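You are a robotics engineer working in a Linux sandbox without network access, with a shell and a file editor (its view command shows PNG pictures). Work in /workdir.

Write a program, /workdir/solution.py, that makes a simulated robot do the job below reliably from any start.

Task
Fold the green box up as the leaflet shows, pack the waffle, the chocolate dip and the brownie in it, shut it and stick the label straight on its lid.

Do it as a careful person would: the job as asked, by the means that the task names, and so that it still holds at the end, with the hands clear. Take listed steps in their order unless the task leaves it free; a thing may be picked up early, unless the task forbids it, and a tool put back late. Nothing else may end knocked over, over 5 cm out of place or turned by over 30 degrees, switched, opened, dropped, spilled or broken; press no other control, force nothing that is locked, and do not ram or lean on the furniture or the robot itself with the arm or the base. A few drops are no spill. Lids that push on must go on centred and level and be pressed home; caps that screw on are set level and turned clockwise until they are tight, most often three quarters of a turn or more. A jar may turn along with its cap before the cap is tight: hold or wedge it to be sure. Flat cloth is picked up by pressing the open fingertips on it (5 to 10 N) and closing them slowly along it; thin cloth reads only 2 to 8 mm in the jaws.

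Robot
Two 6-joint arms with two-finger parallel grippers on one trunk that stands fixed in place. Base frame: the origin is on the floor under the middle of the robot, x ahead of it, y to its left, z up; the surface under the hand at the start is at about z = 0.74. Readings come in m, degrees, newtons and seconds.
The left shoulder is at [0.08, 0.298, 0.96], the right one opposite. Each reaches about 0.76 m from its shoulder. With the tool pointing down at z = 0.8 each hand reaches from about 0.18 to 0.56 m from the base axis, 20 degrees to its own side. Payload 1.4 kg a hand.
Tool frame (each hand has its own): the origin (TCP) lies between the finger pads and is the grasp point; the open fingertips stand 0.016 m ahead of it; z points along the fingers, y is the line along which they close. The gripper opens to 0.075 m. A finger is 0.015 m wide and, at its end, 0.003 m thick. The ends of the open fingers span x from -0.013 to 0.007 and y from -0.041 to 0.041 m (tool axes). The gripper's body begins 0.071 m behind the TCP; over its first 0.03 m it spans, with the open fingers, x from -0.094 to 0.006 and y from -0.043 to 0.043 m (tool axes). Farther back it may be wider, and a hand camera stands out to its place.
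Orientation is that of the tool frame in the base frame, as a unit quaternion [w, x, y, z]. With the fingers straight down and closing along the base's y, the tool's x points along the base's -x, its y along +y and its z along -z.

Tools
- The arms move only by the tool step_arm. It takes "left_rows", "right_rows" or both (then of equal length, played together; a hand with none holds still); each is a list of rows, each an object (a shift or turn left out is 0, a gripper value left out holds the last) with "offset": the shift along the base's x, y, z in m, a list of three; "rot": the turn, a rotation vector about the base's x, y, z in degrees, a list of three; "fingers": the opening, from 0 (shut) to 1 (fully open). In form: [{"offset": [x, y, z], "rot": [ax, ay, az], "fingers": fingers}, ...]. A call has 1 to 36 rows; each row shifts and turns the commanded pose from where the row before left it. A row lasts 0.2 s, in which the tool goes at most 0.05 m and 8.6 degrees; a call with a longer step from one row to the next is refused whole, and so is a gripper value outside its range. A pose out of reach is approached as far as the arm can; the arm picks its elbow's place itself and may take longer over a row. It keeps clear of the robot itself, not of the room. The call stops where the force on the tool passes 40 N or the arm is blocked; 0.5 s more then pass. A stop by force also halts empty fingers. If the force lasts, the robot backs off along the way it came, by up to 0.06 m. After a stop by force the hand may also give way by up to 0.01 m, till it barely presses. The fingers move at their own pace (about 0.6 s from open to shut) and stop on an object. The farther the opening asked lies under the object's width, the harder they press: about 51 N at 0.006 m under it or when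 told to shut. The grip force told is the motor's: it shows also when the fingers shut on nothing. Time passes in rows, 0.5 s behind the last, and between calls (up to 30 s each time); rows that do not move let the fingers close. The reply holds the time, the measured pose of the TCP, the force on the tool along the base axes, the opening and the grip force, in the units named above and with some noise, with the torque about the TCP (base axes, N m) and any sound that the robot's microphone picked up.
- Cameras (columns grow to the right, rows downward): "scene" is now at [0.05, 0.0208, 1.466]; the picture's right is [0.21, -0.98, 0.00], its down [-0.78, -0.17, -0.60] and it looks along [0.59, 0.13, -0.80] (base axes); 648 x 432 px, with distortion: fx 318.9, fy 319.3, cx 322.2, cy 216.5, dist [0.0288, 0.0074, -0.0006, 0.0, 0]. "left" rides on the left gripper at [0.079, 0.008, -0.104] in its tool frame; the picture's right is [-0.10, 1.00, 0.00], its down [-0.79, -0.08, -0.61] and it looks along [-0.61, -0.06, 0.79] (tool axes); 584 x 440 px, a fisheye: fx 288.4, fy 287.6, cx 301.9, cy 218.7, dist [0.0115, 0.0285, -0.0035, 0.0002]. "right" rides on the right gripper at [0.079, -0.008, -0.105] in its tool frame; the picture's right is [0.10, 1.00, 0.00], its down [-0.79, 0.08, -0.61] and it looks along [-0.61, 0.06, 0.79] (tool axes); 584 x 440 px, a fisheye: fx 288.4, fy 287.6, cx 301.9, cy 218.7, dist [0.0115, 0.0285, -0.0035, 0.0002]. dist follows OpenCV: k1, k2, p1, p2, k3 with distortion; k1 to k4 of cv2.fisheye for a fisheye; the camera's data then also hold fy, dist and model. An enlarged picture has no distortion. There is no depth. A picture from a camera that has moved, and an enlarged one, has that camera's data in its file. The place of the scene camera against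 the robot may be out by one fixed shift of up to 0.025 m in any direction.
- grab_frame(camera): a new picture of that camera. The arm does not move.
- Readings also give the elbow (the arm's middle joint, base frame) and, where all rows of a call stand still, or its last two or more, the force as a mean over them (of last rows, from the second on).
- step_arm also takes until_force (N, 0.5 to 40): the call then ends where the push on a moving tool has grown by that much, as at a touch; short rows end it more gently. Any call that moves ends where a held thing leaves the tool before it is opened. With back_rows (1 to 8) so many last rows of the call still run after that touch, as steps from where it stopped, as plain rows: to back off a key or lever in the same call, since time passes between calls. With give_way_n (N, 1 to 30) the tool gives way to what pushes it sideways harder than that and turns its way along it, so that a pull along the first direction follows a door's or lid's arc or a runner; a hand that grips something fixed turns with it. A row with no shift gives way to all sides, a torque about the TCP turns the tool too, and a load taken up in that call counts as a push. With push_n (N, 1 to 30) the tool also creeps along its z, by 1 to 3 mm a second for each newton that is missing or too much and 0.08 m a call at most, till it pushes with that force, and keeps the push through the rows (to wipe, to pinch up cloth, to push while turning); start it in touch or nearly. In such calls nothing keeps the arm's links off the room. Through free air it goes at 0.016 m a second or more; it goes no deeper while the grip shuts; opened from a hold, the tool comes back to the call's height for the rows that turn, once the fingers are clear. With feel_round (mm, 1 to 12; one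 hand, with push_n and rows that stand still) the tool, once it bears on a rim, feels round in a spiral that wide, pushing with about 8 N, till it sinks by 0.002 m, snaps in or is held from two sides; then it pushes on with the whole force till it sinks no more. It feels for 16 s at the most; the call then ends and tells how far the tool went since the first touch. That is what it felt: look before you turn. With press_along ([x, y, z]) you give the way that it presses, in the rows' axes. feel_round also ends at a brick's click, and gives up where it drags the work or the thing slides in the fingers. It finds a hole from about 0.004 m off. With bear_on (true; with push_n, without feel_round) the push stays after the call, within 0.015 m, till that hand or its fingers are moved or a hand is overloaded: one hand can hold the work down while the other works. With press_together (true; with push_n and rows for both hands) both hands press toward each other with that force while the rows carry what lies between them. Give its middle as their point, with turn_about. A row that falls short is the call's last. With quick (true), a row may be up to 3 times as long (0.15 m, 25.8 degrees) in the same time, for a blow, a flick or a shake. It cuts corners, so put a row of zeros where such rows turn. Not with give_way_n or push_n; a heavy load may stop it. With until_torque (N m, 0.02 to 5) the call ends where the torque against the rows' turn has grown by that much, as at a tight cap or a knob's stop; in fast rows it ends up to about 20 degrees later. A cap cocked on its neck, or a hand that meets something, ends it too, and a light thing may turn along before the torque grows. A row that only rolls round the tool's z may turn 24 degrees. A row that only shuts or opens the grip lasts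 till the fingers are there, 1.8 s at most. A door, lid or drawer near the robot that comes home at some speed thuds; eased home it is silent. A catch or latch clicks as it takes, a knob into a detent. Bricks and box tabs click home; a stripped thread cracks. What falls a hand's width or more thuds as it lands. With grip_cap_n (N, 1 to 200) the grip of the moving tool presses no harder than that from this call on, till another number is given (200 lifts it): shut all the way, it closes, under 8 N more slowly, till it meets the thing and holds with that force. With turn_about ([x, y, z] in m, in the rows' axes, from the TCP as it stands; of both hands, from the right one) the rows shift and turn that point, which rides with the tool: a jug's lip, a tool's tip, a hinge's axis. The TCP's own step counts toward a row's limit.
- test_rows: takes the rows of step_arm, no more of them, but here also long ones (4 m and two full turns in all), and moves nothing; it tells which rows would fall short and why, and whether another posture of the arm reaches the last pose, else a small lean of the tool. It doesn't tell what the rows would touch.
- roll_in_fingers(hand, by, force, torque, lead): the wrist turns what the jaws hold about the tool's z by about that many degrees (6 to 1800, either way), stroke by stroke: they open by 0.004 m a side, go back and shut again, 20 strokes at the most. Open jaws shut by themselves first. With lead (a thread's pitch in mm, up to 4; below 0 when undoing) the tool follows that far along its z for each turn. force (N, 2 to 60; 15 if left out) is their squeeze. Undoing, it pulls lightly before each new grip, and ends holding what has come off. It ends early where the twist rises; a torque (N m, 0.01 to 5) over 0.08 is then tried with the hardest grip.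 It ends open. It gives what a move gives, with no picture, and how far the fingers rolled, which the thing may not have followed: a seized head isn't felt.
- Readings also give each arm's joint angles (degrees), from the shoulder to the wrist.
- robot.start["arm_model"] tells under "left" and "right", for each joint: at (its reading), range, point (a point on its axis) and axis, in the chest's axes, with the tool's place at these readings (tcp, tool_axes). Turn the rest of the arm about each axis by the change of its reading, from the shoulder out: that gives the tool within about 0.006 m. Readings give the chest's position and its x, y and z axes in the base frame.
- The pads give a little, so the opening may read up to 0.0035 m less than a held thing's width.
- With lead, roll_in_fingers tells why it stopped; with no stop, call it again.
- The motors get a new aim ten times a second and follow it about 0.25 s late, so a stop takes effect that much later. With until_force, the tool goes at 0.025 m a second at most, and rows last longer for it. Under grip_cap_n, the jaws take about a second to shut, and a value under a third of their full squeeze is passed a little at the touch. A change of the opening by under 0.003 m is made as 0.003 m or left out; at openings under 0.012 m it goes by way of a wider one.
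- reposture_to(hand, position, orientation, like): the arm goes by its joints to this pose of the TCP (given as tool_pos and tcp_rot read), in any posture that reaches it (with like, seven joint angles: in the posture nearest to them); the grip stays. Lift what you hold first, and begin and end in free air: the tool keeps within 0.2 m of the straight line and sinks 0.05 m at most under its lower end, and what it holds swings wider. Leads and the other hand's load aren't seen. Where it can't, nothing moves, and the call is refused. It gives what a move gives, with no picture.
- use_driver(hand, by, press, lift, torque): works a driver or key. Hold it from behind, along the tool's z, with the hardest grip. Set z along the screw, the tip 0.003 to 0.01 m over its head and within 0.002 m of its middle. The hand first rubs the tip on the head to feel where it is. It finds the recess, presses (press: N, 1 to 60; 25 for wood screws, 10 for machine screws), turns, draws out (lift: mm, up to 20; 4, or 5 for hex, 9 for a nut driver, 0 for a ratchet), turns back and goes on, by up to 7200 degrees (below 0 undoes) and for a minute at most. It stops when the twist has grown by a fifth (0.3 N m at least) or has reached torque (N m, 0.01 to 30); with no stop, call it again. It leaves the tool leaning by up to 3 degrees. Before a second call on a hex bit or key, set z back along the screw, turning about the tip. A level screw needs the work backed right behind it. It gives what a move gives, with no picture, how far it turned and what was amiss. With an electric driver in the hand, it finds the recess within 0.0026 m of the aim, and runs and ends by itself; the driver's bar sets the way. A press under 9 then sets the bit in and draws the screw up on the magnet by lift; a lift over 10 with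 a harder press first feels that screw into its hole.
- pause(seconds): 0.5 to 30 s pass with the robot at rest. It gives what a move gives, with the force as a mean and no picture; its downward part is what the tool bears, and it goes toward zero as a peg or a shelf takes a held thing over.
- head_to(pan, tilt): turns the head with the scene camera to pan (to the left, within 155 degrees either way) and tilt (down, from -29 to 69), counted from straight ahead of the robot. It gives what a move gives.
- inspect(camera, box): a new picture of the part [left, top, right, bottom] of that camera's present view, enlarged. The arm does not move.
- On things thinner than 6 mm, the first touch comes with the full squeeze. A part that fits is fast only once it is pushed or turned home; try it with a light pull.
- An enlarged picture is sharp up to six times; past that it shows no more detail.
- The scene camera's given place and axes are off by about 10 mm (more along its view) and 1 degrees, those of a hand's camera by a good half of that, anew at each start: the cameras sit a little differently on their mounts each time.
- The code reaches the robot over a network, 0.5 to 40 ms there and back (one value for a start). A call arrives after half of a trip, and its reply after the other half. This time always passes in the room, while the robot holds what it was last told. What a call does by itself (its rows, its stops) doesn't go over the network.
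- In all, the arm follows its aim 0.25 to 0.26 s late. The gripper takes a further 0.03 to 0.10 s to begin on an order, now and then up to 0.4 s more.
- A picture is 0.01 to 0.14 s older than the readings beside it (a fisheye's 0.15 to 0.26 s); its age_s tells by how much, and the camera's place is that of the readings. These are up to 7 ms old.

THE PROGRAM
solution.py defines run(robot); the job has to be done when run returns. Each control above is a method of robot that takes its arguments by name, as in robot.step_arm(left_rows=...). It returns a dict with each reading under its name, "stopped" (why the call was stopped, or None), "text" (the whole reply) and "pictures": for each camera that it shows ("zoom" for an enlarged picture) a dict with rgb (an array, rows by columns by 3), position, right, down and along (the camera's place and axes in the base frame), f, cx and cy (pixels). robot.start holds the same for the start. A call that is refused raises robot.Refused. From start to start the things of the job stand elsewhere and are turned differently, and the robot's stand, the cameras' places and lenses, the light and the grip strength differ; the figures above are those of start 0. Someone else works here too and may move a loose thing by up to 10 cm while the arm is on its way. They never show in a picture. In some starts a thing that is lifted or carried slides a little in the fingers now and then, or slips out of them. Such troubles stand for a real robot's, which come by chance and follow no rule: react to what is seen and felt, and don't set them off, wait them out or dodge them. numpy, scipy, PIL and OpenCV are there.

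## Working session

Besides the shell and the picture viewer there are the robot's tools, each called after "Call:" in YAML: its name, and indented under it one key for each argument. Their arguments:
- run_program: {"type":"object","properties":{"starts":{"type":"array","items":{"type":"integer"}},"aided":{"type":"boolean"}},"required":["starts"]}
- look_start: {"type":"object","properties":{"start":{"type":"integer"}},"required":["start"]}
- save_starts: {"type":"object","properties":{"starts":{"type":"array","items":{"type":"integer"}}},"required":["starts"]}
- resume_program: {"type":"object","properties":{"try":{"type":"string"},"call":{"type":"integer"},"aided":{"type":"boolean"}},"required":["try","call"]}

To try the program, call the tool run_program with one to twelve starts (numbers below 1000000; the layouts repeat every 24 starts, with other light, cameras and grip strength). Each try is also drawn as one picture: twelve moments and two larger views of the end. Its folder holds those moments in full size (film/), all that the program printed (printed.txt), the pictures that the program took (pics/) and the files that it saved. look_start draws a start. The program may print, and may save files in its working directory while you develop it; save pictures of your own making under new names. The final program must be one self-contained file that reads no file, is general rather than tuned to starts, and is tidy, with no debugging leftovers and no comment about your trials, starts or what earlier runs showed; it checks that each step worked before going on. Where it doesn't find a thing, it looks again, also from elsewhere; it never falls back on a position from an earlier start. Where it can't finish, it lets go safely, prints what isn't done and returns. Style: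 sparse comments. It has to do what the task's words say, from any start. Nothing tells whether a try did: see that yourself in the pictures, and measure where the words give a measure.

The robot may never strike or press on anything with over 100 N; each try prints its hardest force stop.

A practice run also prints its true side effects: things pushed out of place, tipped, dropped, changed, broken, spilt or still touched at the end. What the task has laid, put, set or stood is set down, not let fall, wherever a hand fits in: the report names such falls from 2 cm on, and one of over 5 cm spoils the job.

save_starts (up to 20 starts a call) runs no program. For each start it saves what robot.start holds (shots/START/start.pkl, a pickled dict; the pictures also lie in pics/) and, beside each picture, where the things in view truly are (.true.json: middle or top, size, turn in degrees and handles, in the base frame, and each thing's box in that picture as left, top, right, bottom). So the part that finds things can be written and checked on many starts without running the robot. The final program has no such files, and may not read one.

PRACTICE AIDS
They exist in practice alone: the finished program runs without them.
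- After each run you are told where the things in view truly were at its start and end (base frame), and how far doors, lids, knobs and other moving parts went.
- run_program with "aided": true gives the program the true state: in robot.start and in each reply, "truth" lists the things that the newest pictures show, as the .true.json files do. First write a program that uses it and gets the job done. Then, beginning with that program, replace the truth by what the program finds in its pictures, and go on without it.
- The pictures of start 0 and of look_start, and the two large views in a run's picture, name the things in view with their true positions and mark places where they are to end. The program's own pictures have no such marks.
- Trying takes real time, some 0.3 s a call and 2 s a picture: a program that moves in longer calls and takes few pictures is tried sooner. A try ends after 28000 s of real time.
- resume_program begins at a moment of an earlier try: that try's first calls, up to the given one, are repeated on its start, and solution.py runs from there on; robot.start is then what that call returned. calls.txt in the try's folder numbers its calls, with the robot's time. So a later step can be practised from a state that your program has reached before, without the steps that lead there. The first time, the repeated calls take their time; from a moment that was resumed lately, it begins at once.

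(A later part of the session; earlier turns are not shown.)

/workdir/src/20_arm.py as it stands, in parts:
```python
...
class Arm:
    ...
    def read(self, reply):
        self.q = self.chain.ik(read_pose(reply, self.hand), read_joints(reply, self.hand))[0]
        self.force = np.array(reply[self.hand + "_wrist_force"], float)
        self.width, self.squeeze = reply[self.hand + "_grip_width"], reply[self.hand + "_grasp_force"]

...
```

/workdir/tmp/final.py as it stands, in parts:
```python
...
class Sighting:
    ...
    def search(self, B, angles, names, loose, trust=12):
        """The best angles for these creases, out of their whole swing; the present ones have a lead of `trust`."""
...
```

```bash
cd /workdir && cat src/57_layout.py; awk -F'[][]' '$2>=600 && $2<=659' runs/088_start131/log.txt | grep -v "route\|aim " | sed 's/tilt 0 //; s/ \(fe\|be\|o\|t\|i\)[LR]=[0-9]*//g' | cut -c1-170 | head -40
```

```text
# ---------------------------------------------------------------- making room

BLANK = np.r_[EDGE_POINT[EDGE_OPEN][::2], grid(np.arange(-0.2, 0.21, 0.04), (-0.03, 0.01, 0.04)),
              grid(np.arange(-0.12, 0.13, 0.04), np.arange(-0.1, 0.23, 0.04))]


def elbow_room(side, wide):
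    """Where the fingers work beside the flat blank, in the box frame."""
    return np.r_[grid(side * np.arange(0.24, 0.245 + wide + 0.005, 0.005), np.arange(-0.015, 0.095, 0.015)),
                 grid(side * np.arange(0.15, 0.165 + wide, 0.01), np.arange(-0.15, 0.18, 0.02))]


class Arranger(Packer):
    def choose_place(self):
        """Where the box is folded, packed and shut: lid away from the robot, and far enough from the feeder."""
        x = max(0.422, self.table_front + 0.07)
        for y in np.arange(0.05, 0.22, 0.005):
            self.place = pose([x, y, TABLE + CARD], rz(-90))
            if (self.to_feeder(apply(self.place, elbow_room(1, 0.048))).min() > 0
                    and self.to_feeder(apply(self.place, BLANK)).min() > 0.02):
                break
        y = max(0.02, apply(self.feeder, patch(FEEDER, 1))[:, 1].max() + 0.16)
        places = [pose([max(0.438, x) + dx, y, TABLE + CARD], rz(-90)) for dx in (0, 0.015, -0.012, 0.03)]
        self.last_place = next((B for B in places if self.label_plans(B)), places[0])
        self.packing_place = pose([min(self.last_place[0, 3] + 0.035, 0.485), y + 0.01, TABLE + CARD], rz(-66 + 110 * (y - 0.02)))
        self.open_box = cKDTree(box_points(self.packing_place, UPRIGHT))
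        note("places", *(np.round(B[:2, 3] * 1000) for B in (self.place, self.packing_place, self.last_place)))

    def slide_route(self):
        """Poses that take the blank to its place: to a spot with room, round, and on."""
        start, goal = (np.r_[apply(T, HUB)[:2], yaw_of(T)] for T in (self.B, self.place))
        turn = wrap(goal[2] - start[2])
        now = apply(self.B, BLANK)
        room = min(0.02, self.to_feeder(now).min() - 0.002)
        farthest = max(now[:, 0].max(), apply(self.place, BLANK)[:, 0].max()) + 0.012
        best = np.inf, None
        for by in (turn, turn - 360 * np.sign(turn))[:1 + (abs(turn) > 100)]:
            end = np.r_[goal[:2], start[2] + by]
            routes = [[start, end]] + [[start, (x, y, start[2] + early * by), (x, y, end[2]), end] for early in (0, 0.3)
                                       for x in goal[0] + np.array([-0.03, 0, 0.03]) for y in np.arange(-0.04, 0.22, 0.025)]
            for route in routes:
                stops = [pose([x, y, TABLE + CARD], rz(yaw)) @ pose(-HUB) for a, b in zip(route, route[1:])
                         for x, y, yaw in np.linspace(a, b, int(np.linalg.norm(np.subtract(b, a) * [50, 50, 0.15])) + 2)[1:]]
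                swept = np.array([apply(T, BLANK) for T in stops])
                cost = (len(stops) + 4000 * max(0, room - self.to_feeder(swept).min())
                        + 3000 * max(0, swept[..., 0].max() - farthest) + 100 * swept[..., 1].max())
                if cost < best[0]:
                    best = cost, stops
        return best[1]

    def needed(self, route):
        return np.concatenate([apply(T, BLANK) for T in route]
                              + [apply(self.place, elbow_room(-1, 0.022)), apply(self.packing_place, patch(mm(260, 200), 0.03))])

    def arrange(self):
        """Slides the blank to its place, with the food out of its way and where it can be picked up later."""
        self.tried, moves = np.zeros(len(SPOTS)), dict.fromkeys(FOOD, 0)
        for _ in range(30):
            if len(self.food) < len(FOOD):
                self.survey()
                continue
            route = self.slide_route()
            taken = self.needed(route)
            blocking = [name for name, F in self.food.items() if distance(F, FOOD[name], taken).min() < 0.005]
            d, a = gap(self.B, self.place)
            placed = d < 0.009 and a < 3
            if placed and not blocking:
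                blocking = [name for name, F in self.food.items() if not self.packing(name, F) and moves[name] < 3]
            if blocking:
                name = max(blocking, key=lambda name: self.food[name][1, 3])
                moves[name] += 1
                self.trying(self.move_aside, name, np.r_[taken, apply(self.B, BLANK)])
                self.park([self.left])
                self.survey()
            elif not placed:
                turned = np.cumsum([gap(A, B)[1] for A, B in zip([self.B] + route, route)])
                stage = [T for T, by in zip(route, turned) if by <= turned[-1] / (turned[-1] // 62 + 1) + 3]
                self.trying(self.drag, self.drag_paths(stage))
                self.park()
                self.B = find_blank(self.scene())
                self.survey()
            else:
                return
        raise Trouble("the flat box can't be brought to a place for folding" if len(self.food) == len(FOOD) else "some food was not found")
[603] look wingL [459, 18] -89  lid=3 wL=54 wR=93  650/83 
[608] u84 box [0.466, 0.022, 0.741] -88 | F=90 lid=-1 wL=112 wR=91 l tip [-77.5  51.3 132.5] err [ 6.5 -6.2 -1.8] F [-2.  4. -1.] g0.2 w68
[609] u68 box [0.466, 0.022, 0.741] -88 | F=90 lid=-4 tuck=1 wL=132 wR=91 l tip [-66.5  64.8 139.2] err [1.5 2.4 4.7] F [-2. -6.  1.] g0.1 w60
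[609] past box [0.466, 0.022, 0.741] -88 | F=90 lid=-4 tuck=1 wL=132 wR=91 l tip [-66.5  64.8 139.2] err [1.5 2.4 4.7] F [-2. -6.  1.] g0.1 w60
[612] squeezed box [0.466, 0.022, 0.741] -88 | F=90 lid=5 wL=168 wR=91 l tip [-69.8  54.  131.2] err [-3.8 -0.4 -2.9] F [-1.  4.  1.] g2.6 w8
[616] look wingL [459, 18] -90 ERR[-1, -2, 0] lid=3 wL=90 wR=93  568/132 
[616] CKPT fold_wings call 616
[616] == shut_lid cpu 63
[623] pinched box [0.466, 0.022, 0.741] -88 | F=90 lid=5 tuck=-1 wL=86 wR=91 l tip [-49.5  52.7 222.8] err [ 0.5 -1.2 -1.4] F [ 0.  1. -1.] g34.3 w2
[625] swung box [0.466, 0.022, 0.741] -88 | F=90 lid=1 tuck=85 wL=86 wR=91 l tip [-52.4  16.  189.5] err [-2.4 -2.3 -1.1] F [-4. -0.  5.] g34.9 w2
[637] handed box [0.47, 0.02, 0.741] -88 | B=90 lid=6 tuck=88 wL=86 wR=91 r tip [ 22.8  33.  181.5] err [ 2.8 -6.3 -6.7] F [-2. -1.  4.] g0.2 w62
[640] clasped [-0.3  0.6 -1.9] box [0.471, 0.02, 0.741] -88 | B=90 lid=4 tuck=100 wL=86 wR=91 r tip [ 22.9  39.2 173.9] err [ 2.9 -0.9 -3.3] F [2. 1. 0.] g0.1 w62
[641] clasped [-0.3  0.6 -1.9] box [0.473, 0.02, 0.741] -87 | B=90 lid=6 tuck=108 wL=86 wR=91 r tip [ 21.   37.2 164. ] err [ 1.  -0.1 -2.9] F [-2.  4.  4.] g0.3 w55
[642] clasped [-0.3  0.6 -1.9] box [0.473, 0.02, 0.741] -87 | B=91 lid=6 tuck=112 wL=86 wR=91 r tip [ 20.7  37.8 163.5] err [ 0.7  1.8 -0.4] F [-2.  4.  4.] g1.7 w45
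[643] clasped [-0.3  0.6 -1.9] box [0.473, 0.02, 0.741] -87 | B=91 lid=8 tuck=117 wL=86 wR=91 r tip [ 21.4  39.6 163.2] err [1.4 0.5 1.1] F [ 1. -6.  0.] g4.0 w34
[644] CKPT clasped call 644
[645] look tuck [465, 16] -88  lid=9 tuck=51/117! wL=95/86 wR=93  573/315 
[650] look lid tuck [465, 16] -89 ERR[0, -2, -1] lid=4 tuck=69 wL=91 wR=94  880/170 
[651] hold right 0
[659] look  [467, 21] -89 ERR[-1, -2, 0] tuck=70 wL=94 wR=94  552/59 
```

```bash
cd /workdir && cat src/35_see.py; grep -h "look tuck" runs/088_start*/log.txt | cut -c1-120; cat tmp/d1.py
```

```text
# ---------------------------------------------------------------- seeing the box

def owner_map():
    """Which panel each square millimetre of the blank belongs to."""
    owners = np.full((640, 640), -1, np.int16)
    for k, (_, _, _, outline) in enumerate(PANELS.values()):
        cv2.fillPoly(owners, [np.round((outline[:, :2] * 1000 + 320) * 8).astype(np.int32)], k, shift=3)
    return owners


OWNERS = owner_map()
EDGE_BESIDE = OWNERS[tuple(np.round((EDGE_POINT + 0.002 * EDGE_OUT)[:, 1::-1] * 1000 + 320).astype(int).T)]

# How far inside the card's edge the green ends, in pixels: where the brown cut shows, and elsewhere.
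INSET = 0.45, -0.3
SWING = {"fron": (0, 120), "fear": (-80, 132), "bear": (0, 132), "back": (0, 94), "lid": (-20, 92), "tuck": (0, 140),
         "wing": (-8, 132), "oute": (0, 96), "topL": (0, 100), "topR": (0, 100), "inne": (0, 112)}


def ridge_points(view, gx, gy, where, least):
    """Places, to a fraction of a pixel, and directions of the steepest slopes."""
    strength = np.hypot(gx, gy)
    y, x = np.nonzero(where & (strength > least))
    p, n, here = np.c_[x, y].astype(float), np.c_[gx[y, x], gy[y, x]] / strength[y, x, None], strength[y, x]
    before, after = view.sample(strength, p - n), view.sample(strength, p + n)
    p = p + n * (0.5 * (before - after) / np.minimum(before - 2 * here + after, -1e-9))[:, None]
    return np.c_[p, n][(here >= before) & (here > after)]


def slopes(layer):
    return cv2.Sobel(layer, cv2.CV_32F, 1, 0) / 8, cv2.Sobel(layer, cv2.CV_32F, 0, 1) / 8


def balls_mask(view, centres, radii):
    mask = np.zeros(view.light.shape, np.uint8)
    depth = (centres - view.T[:3, 3]) @ view.T[:3, 2]
    for p, r in zip(view.project(centres[depth > 0.1]), (radii / depth)[depth > 0.1] * view.f[0]):
        cv2.circle(mask, tuple(int(v) for v in np.clip(p, -9999, 9999)), int(r), 1, -1)
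    return mask


class Sighting:
    """Fits the box's place and its creases' angles to one picture; `hidden` marks where other things may cover it."""

    SPACE = np.array([1, 1, 6, 6])

    def __init__(self, view, hidden):
        self.view = view
        green = (view.greenness > 0.13).astype(np.uint8)
        covered = cv2.morphologyEx(hidden & (1 - green), cv2.MORPH_OPEN, square(7))
        self.free = 1 - cv2.dilate(covered, square(5))
        deep = cv2.erode(green, square(5))
        shades = ridge_points(view, *slopes(np.log(view.light + 8)), deep > 0, 0.055)
        self.points = np.r_[ridge_points(view, *slopes(-np.clip(view.greenness, 0.03, 0.22)), self.free > deep, 0.022), shades, shades * [1, 1, -1, -1]]
        self.tree = cKDTree(self.points * self.SPACE)
        self.some = self.points[np.round(self.points[:, :2]).astype(int)[np.arange(len(self.points)), np.abs(self.points[:, 2:]).argmin(1)] % 3 == 0]
        self.evidence = (2.0 * cv2.morphologyEx(green, cv2.MORPH_CLOSE, square(5)) - 1).astype(np.float32)
        self.evidence = cv2.resize(self.evidence * (1 - covered), None, fx=0.5, fy=0.5, interpolation=cv2.INTER_AREA)

    def outline(self, B, angles, only=slice(None)):
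        """The panels' poses, the camera's place in each, and points round the faces that are turned to it."""
        poses = np.array(list(panel_poses(B, angles).values()))
        eye = np.einsum("kji,kj->ki", poses[:, :3, :3], self.view.T[:3, 3] - poses[:, :3, 3])
        owner = EDGE_OWNER[only]
        local = EDGE_POINT[only] - np.outer(eye[owner, 2] < 0, [0, 0, CARD])
        return poses, eye, np.einsum("nij,nj->ni", poses[owner, :3, :3], local) + poses[owner, :3, 3]

    def silhouette(self, poses):
        mask = np.zeros(self.evidence.shape, np.uint8)
        corners = self.view.project(np.concatenate([apply(T, panel[3]) for T, panel in zip(poses, PANELS.values())]))
        for polygon in np.split(np.clip(corners * 4 - 2, -9999, 9999).astype(np.int32), np.cumsum([len(p[3]) for p in PANELS.values()])[:-1]):
            cv2.fillPoly(mask, [polygon], 1, shift=3)
        return mask

    def edges(self, B, angles):
        """The box's edges that should show: their numbers, pixels with outward directions, and lengths; also the panels' poses."""
        poses, eye, P = self.outline(B, angles)
        i = np.nonzero(EDGE_CUT | (np.sum(poses[EDGE_OWNER, :3, 2] * poses[EDGE_BESIDE, :3, 2], 1) < 0.85))[0]
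        local = (P[i] - poses[:, None, :3, 3]) @ poses[:, :3, :3] + [0, 0, CARD / 2]
        k, j = np.nonzero((local[..., 2] * eye[:, None, 2] < 0) & (np.abs(local[..., 2]) > CARD))
        A, C = local[k, j], eye[k]
        x, y = np.clip((A + (C - A) * (A[:, 2:] / (A[:, 2:] - C[:, 2:])))[:, :2] * 1000 + 320.5, 0, 639).astype(int).T
        i = np.delete(i, j[OWNERS[y, x] == k])
        sight = eye[EDGE_OWNER[i]] - EDGE_POINT[i]
        striped = EDGE_CUT[i] & (np.sum(sight * EDGE_OUT[i], 1) > 0)
        out = EDGE_OUT[i] - np.outer(np.sign(sight[:, 2]) * striped, [0, 0, 1])
        p, along, out = self.view.project(P[i] + 0.001 * np.einsum("nij,cnj->cni", poses[EDGE_OWNER[i], :3, :3], [0 * out, EDGE_ALONG[i], out]))
        n = (along - p)[:, ::-1] * [-1, 1]
        length = np.linalg.norm(n, axis=1) + 1e-9
        n *= (np.sign(np.sum(n * (out - p), 1)) / length)[:, None]
        x, y = np.clip(p + 0.5, 0, self.view.size - 1).astype(int).T
        ok = self.view.within(p) & (self.free[y, x] > 0)
        return i[ok], np.c_[p - n * np.where(striped, *INSET)[:, None], n][ok], length[ok], poses

    def score(self, B, angles, blur):
        """How much of the picture's edges and green this shape explains, less what it would show and isn't there."""
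        i, model, length, poses = self.edges(B, angles)
        if len(i) < 10:
            return -1e4
        missing = 1 - np.exp(-0.5 * (self.tree.query(model * self.SPACE, distance_upper_bound=4 * blur)[0] / (blur + 0.7)) ** 2)
        d, k = cKDTree(model * self.SPACE).query(self.some * self.SPACE, distance_upper_bound=3.5 + 2 * blur)
        seen, k = self.some[np.isfinite(d)], k[np.isfinite(d)]
        explained = np.exp(-0.5 * (np.sum((seen - model[k])[:, :2] * model[k, 2:], 1) / blur) ** 2)
        return (3 * explained.sum() - 5 * (missing * length) @ np.where(EDGE_CUT[i], 0.6, 0.15)
                + 0.5 * cv2.sumElems(self.evidence * self.silhouette(poses))[0])

    def locate(self, B, angles, reach=40, turns=range(-18, 19, 3)):
        """The box's rough place, by its green alone."""
        best, padded = (-np.inf, B), np.pad(self.evidence, reach)
        for turn in turns:
            turned = slid(B, [0, 0, np.radians(turn)])
            match = cv2.matchTemplate(padded, self.silhouette(panel_poses(turned, angles).values()).astype(np.float32), cv2.TM_CCORR)
            _, most, _, spot = cv2.minMaxLoc(match)
            middle = self.view.project(B[:3, 3])
            a, b = self.view.on_plane([middle, middle + 2 * (np.array(spot) - reach)], TABLE)
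            best = max(best, (most - abs(turn), shifted(turned, b - a)), key=lambda b: b[0])
        return best[1]

    def refine(self, B, angles, loose, reaches):
        """Draws the model's edges onto the picture's; `loose` tells for each crease by how much it may be off."""
        names, given = list(loose), np.array([angles[name] for name in loose])
        x, spread = np.zeros(3 + len(names)), np.r_[20, 20, 10, list(loose.values())]

        def shape(x):
            return slid(B, x[:3] * [0.001, 0.001, np.pi / 180]), {**angles, **dict(zip(names, given + x[3:]))}

        for reach in reaches:
            i, model, length, _ = self.edges(*shape(x))
            d, k = self.tree.query(model * self.SPACE, distance_upper_bound=reach + 1.5)
            ok = np.isfinite(d)
            i, model, length = i[ok], model[ok], length[ok]
            error = np.sum((self.points[k[ok]] - model)[:, :2] * model[:, 2:], 1)
            now, *moved = (self.view.project(self.outline(*shape(x + dx), i)[2]) for dx in np.r_[[0 * x], 0.02 * np.eye(len(x))])
            J = np.clip(np.sum((moved - now) * model[:, 2:], -1).T / 0.02, -12, 12)
            weight = 0.3 * length * np.where(EDGE_CUT[i], 1, 0.5) / (1 + (2.5 * error / reach) ** 2)
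            x += np.linalg.solve(J.T * weight @ J + np.diag(spread ** -2.0), J.T * weight @ error - x / spread ** 2)
        return shape(x)

    def search(self, B, angles, names, loose, trust=12):
        """The best angles for these creases, out of their whole swing; the present ones have a lead of `trust`."""
        steps = {1: [2 if names[0] == "back" else 4], 2: [6, 10], 3: [8, 14, 22]}[len(names)]
        tries = np.array([[angles[name] for name in names], *product(*(np.arange(*SWING[name[:4]], step) for name, step in zip(names, steps)))])
        scores = np.array([self.score(B, {**angles, **dict(zip(names, row))}, 1.5 + len(names)) for row in tries])
        found = []
        for k in range(4):
            row = tries[scores.argmax() if k else 0]
            scores[(np.abs(tries - row) <= np.multiply(steps, 1.6 if k else 0.5)).all(1)] = -np.inf
            shape = self.refine(B, {**angles, **dict(zip(names, row))}, {name: 25 if name in names else loose[name] for name in loose}, (6, 4, 2.5))
            found.append((self.score(*shape, 1.2) + trust * (k == 0), shape))
        return max(found, key=lambda f: f[0])[1]

    def doubt(self, B, angles):
        """For each panel, the length of its cut edges that show in the picture and of those that fail to."""
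        i, model, length, _ = self.edges(B, angles)
        there = self.tree.query(model * self.SPACE)[0] < 3
        return {name: [5 * length[EDGE_CUT[i] & (EDGE_OWNER[i] == k) & (there == t)].sum() for t in (True, False)] for k, name in enumerate(PANELS)}

    def follow(self, B, angles, groups, locked):
        """The shape nearest to this one. The creases in `groups` have been worked on; other bent ones may have given a little."""
        bent = " ".join(groups) + " lid" * int(angles["back"] > 45)
        loose = {name: 3.0 for name in CREASES if name not in locked and (abs(angles[name]) > 6 or name in bent)}
        B, angles = self.refine(B, angles, {}, (8, 5, 3))
        for names in groups:
            B, angles = self.search(B, angles, names.split(), loose)
        B, angles = self.refine(B, angles, loose, (4, 2.5))
        for name in CREASES:
            there, missing = self.doubt(B, angles)[name]
            if name not in locked and not name.startswith(("top", "inner")) and missing > 15 + 0.4 * there:
                loose[name] = 3.0
                B, angles = self.search(B, angles, [name], loose, 40)
        return self.refine(B, angles, {name: 2.0 if name.startswith(("top", "inner")) else 6.0 for name in loose}, (2.5, 2))

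    def fit(self, B, angles, groups, locked):
        """The box's place and angles, and the length of its edges that then show and that fail to."""
        best = self.follow(B, angles, groups, locked)
        changes = [{}] + [{names.split()[0]: w, "rocked": False} for names in groups[:1] for w in (25.0, 55.0, 88.0)]
        if not locked & {"outerL", "outerR"} and (angles["back"] > 6 or "back" in groups):
            changes.insert(1, {"back": 28.0 if "back" in groups else angles["back"], "rocked": not angles.get("rocked")})
        for guess in ({**angles, **change} for change in changes):
            there, missing = np.sum(list(self.doubt(*best).values()), 0)
            if missing > 0.15 * there:
                best = max(best, self.follow(self.locate(B, guess), guess, groups, locked), key=lambda shape: self.score(*shape, 1.2))
        return *best, *np.sum(list(self.doubt(*best).values()), 0)
[756] look tuck [438, 10] -93  lid=5 tuck=120/128 wL=90/86 wR=95/89  955/131 
[815] look tuck [444, 21] -92  lid=5 tuck=119/122 wL=89/86 wR=95/90  935/136 
[942] look tuck [446, 15] -91  tuck=43/36 wL=91/85 wR=89  669/226 
[684] look tuck [441, 31] -85  lid=10 tuck=120/120 wL=95/87 wR=90/86  869/121 
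[628] look tuck [444, 21] -88  lid=4 tuck=130/132 wL=90/87 wR=88  909/137 
[757] look tuck [456, 12] -95  lid=8 tuck=123/116 wL=92/87 wR=89/85  921/231 
[761] look tuck [449, 17] -88  lid=6 tuck=124/124 wL=109/95! wR=95  859/203 
[645] look tuck [465, 16] -88  lid=9 tuck=51/117! wL=95/86 wR=93  573/315 
[878] look tuck [444, 15] -90  lid=6 tuck=121/123 wL=95/90 wR=94  958/139 
# draw recorded closed-loop looks: d1.py N RUN:call ...
NOMAIN=1
exec(open('/workdir/tmp/x1.py').read())
ims=[]
for a in sys.argv[2:]:
    v,d=getview(vfile(a)); j=Replay(); j.B,j.angles=d['before']; j.locked=d['locked']; j.arms=[StubArm(*x) for x in d['arms']]
    s=Sighting(v,j.hidden(v)); B,A=d['after']
    if os.environ.get('REDO'):
        t=time.time(); B,A,th,mi=s.fit(j.B,j.angles,d['groups'],j.locked); print(a,'%.1fs'%(time.time()-t),{n:round(w) for n,w in A.items() if abs(w)>2},round(th),round(mi))
    ims.append(draw(v,s,B,A,a))
tile(ims,int(sys.argv[1]),900,680)
```

```bash
cd /workdir && OMP_NUM_THREADS=1 python3 tmp/d1.py 2 088_start131:645 088_start111:942 088_start117:769 088_start111:1073 2>&1 | tail -3
```

```text
(no output)
```

View /workdir/tmp/out.jpg

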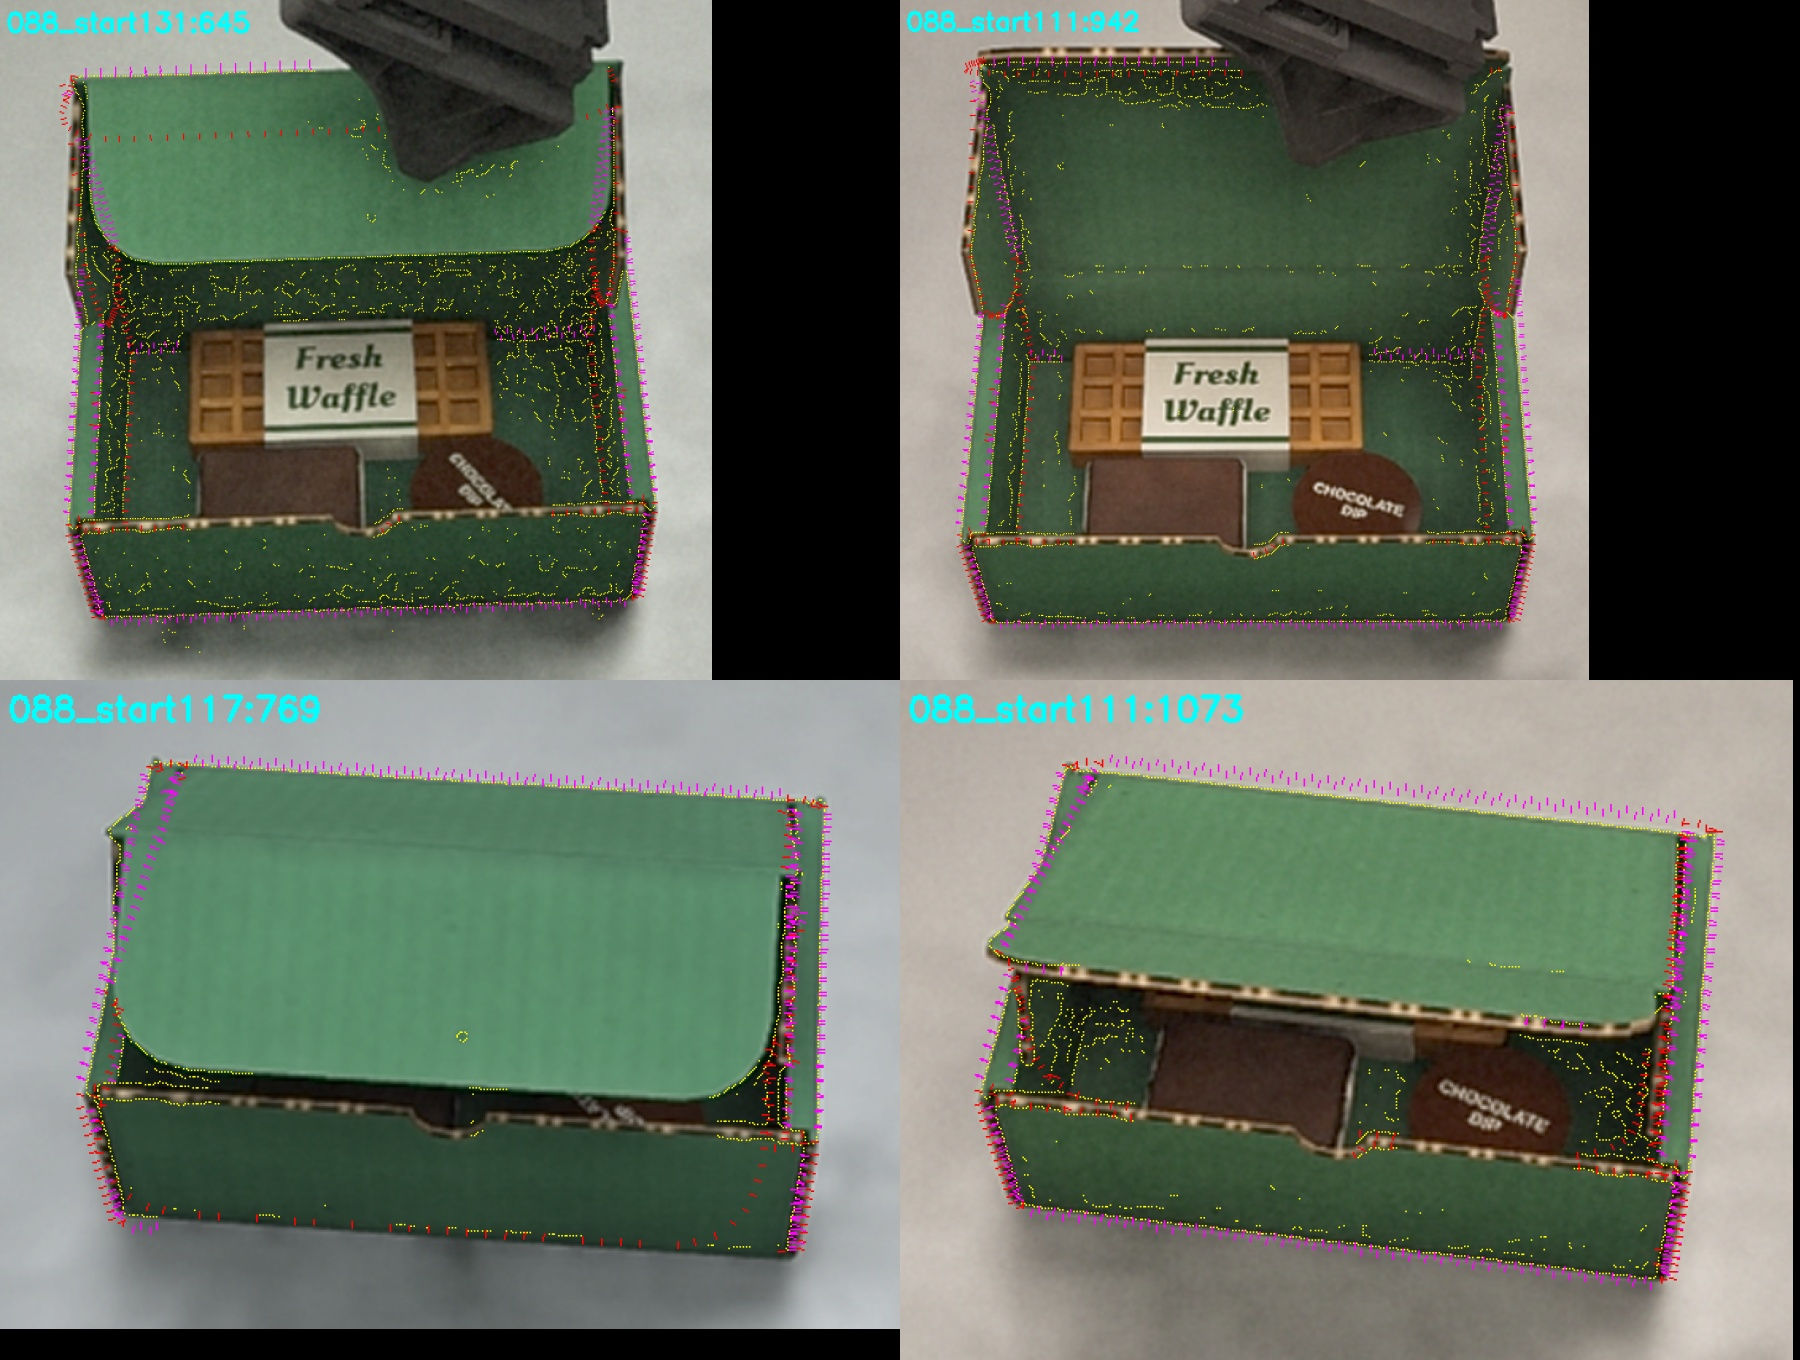

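```bash
cd /workdir && cat > tmp/t8.py <<'P'
import glob,re,math
for d in sorted(glob.glob('runs/08[678]_start*')):
    L=open(d+'/log.txt').read().split('\n')
    for k,l in enumerate(L):
        if '] lid 15 ' in l:
            g=lambda key,s,dflt=0: int(m[1]) if (m:=re.search(r'[ |]'+key+r'=(-?\d+)',s)) else dflt
            bx=lambda s:[float(x)*1000 for x in re.search(r'box \[([^\]]*)\]',s)[1].split(',')]+[int(re.search(r'box \[[^\]]*\] (-?\d+)',s)[1])]
            b0=bx(next(x for x in L[k::-1] if ' swung ' in x))
            out=''
            for x in L[k:k+10]:
                if not re.search(r'\] (lid|roll) \d',x): continue
                a,t=g('lid',x),g('tuck',x); b=bx(x)
                v=61.6-119.4*math.sin(math.radians(a))-62*math.sin(math.radians(a+t)); z=68+119.4*math.cos(math.radians(a))+62*math.cos(math.radians(a+t))
                out+=' %d/%d'%(a,t)+(' (v%.0f z%.0f dx%+.0f %+d)'%(v,z,b[0]-b0[0],b[3]-b0[3]) if re.search(r'lid (15|45|64) ',x) else '')
            print(d[5:8],d[14:].rjust(3),out)
P
python3 tmp/t8.py
```

```text
086  76  15/138 (v3 z128 dx+0 +0) 31/138 46/138 (v-20 z89 dx-1 +0) 67/138 (v-22 z58 dx+1 +0) 68/119 73/102 80/98 91/88
086  77  18/130 (v-8 z129 dx+3 +0) 38/126 52/126 (v-35 z80 dx-1 -1) 67/125 (v-35 z54 dx+0 +0) 66/104 69/104 79/99
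086  83  25/129 (v-16 z120 dx+10 -4) 47/125 59/124 (v-38 z68 dx+5 -4) 74/122 (v-36 z41 dx+8 -4) 74/102 82/96 86/94 91/88
086  84  19/132 (v-7 z127 dx+3 -1) 35/132 49/132 (v-27 z84 dx+2 -1) 67/132 (v-28 z56 dx+4 -1) 70/107 74/102 81/98 91/88
086  86  18/136 (v-2 z126 dx+6 +1) 39/132 53/132 (v-28 z78 dx+2 +1) 71/132 (v-27 z50 dx+4 +1) 70/109 77/100 84/95 91/89
086  87  16/134 (v-2 z129 dx-1 -1) 34/133 48/134 (v-25 z86 dx+1 -1) 67/134 (v-26 z57 dx+3 -1) 69/116 70/103 79/99 91/88
087 104  16/135 (v-1 z129 dx+2 +0) 33/134 49/134 (v-25 z84 dx+2 +0) 69/135 (v-25 z54 dx+4 +0) 73/115 70/103 80/98 91/88
087 107  9/35 (v-0 z231 dx-9 -6) 16/47 29/53 (v-58 z181 dx+0 -5) 70/22 (v-113 z107 dx+17 -3) 69/8 75/-17 82/-49 89/-69
087  88  18/128 (v-10 z130 dx+5 +0) 35/128 50/128 (v-32 z83 dx+6 +0) 69/128 (v-32 z51 dx+11 +0) 68/104 73/102 79/99 91/88
087  89  23/116 (v-26 z131 dx+7 +1) 49/105 58/103 (v-60 z73 dx+10 +1) 70/104 (v-57 z47 dx+16 +2) 66/105 75/101 81/97 91/88
087  90  27/121 (v-25 z122 dx+6 +1) 46/117 55/115 (v-47 z75 dx+9 +2) 72/109 (v-51 z43 dx+10 +2) 68/104 78/99 83/96 91/88
087  93  7/31 (v9 z235 dx-6 -16) 9/51 13/75 (v-27 z187 dx-19 -9)
087  94  24/129 (v-15 z122 dx+7 +1) 44/126 57/126 (v-35 z71 dx+4 +1) 71/124 (v-35 z47 dx+8 +1) 73/102 80/98 84/95 91/88
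087  95  20/136 (v-4 z124 dx+2 -1) 36/135 50/136 (v-23 z83 dx+2 -1) 69/136 (v-24 z55 dx+4 -1) 69/116 73/102 79/99 91/88
087  96  17/131 (v-6 z130 dx+1 -1) 33/131 49/132 (v-27 z84 dx+2 -1) 68/132 (v-28 z54 dx+3 -1) 71/110 73/102 80/98 91/88
088 108  16/134 (v-2 z129 dx-3 -2) 32/133 46/134 (v-24 z89 dx-4 -2) 67/134 (v-26 z57 dx-1 -1) 70/115 71/103 80/98 91/88
088 109  19/128 (v-11 z129 dx+3 -1) 38/127 52/128 (v-32 z80 dx+0 -1) 70/127 (v-32 z50 dx+2 +0) 69/105 74/101 81/98 91/88
088 111  12/35 (v-9 z227 dx+3 -4) 26/35 43/34 (v-80 z169 dx+7 -2) 67/26 (v-110 z111 dx+16 -1) 64/23 67/4 75/-29 89/-59
088 115  19/122 (v-16 z133 dx+2 +1) 39/118 52/118 (v-43 z80 dx+4 +1) 71/116 (v-44 z45 dx+11 +2) 66/105 70/103 76/100 91/88
088 116  16/139 (v2 z127 dx-1 -1) 32/139 46/139 (v-19 z89 dx-6 -1) 64/139 (v-21 z63 dx-5 -1) 65/119 70/103 78/100 91/89
088 117  27/113 (v-32 z127 dx+12 -5) 50/104 58/103 (v-60 z73 dx+16 -4) 59/107 (v-56 z69 dx+25 -3) 73/71 80/69 83/69 78/74
088 128  19/128 (v-11 z129 dx+1 +0) 38/124 52/124 (v-37 z80 dx+1 +0) 69/123 (v-37 z50 dx+4 +0) 65/105 70/104 79/99 91/88
088 131  21/126 (v-15 z127 dx-5 -1) 36/127 52/128 (v-32 z80 dx-3 -1) 69/127 (v-33 z51 dx+2 -1) 69/104 73/102 78/99 91/88
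088 143  22/124 (v-18 z127 dx+4 +1) 42/121 55/121 (v-41 z75 dx+3 +1) 72/120 (v-39 z44 dx+8 +1) 69/104 77/100 82/96 91/88
```

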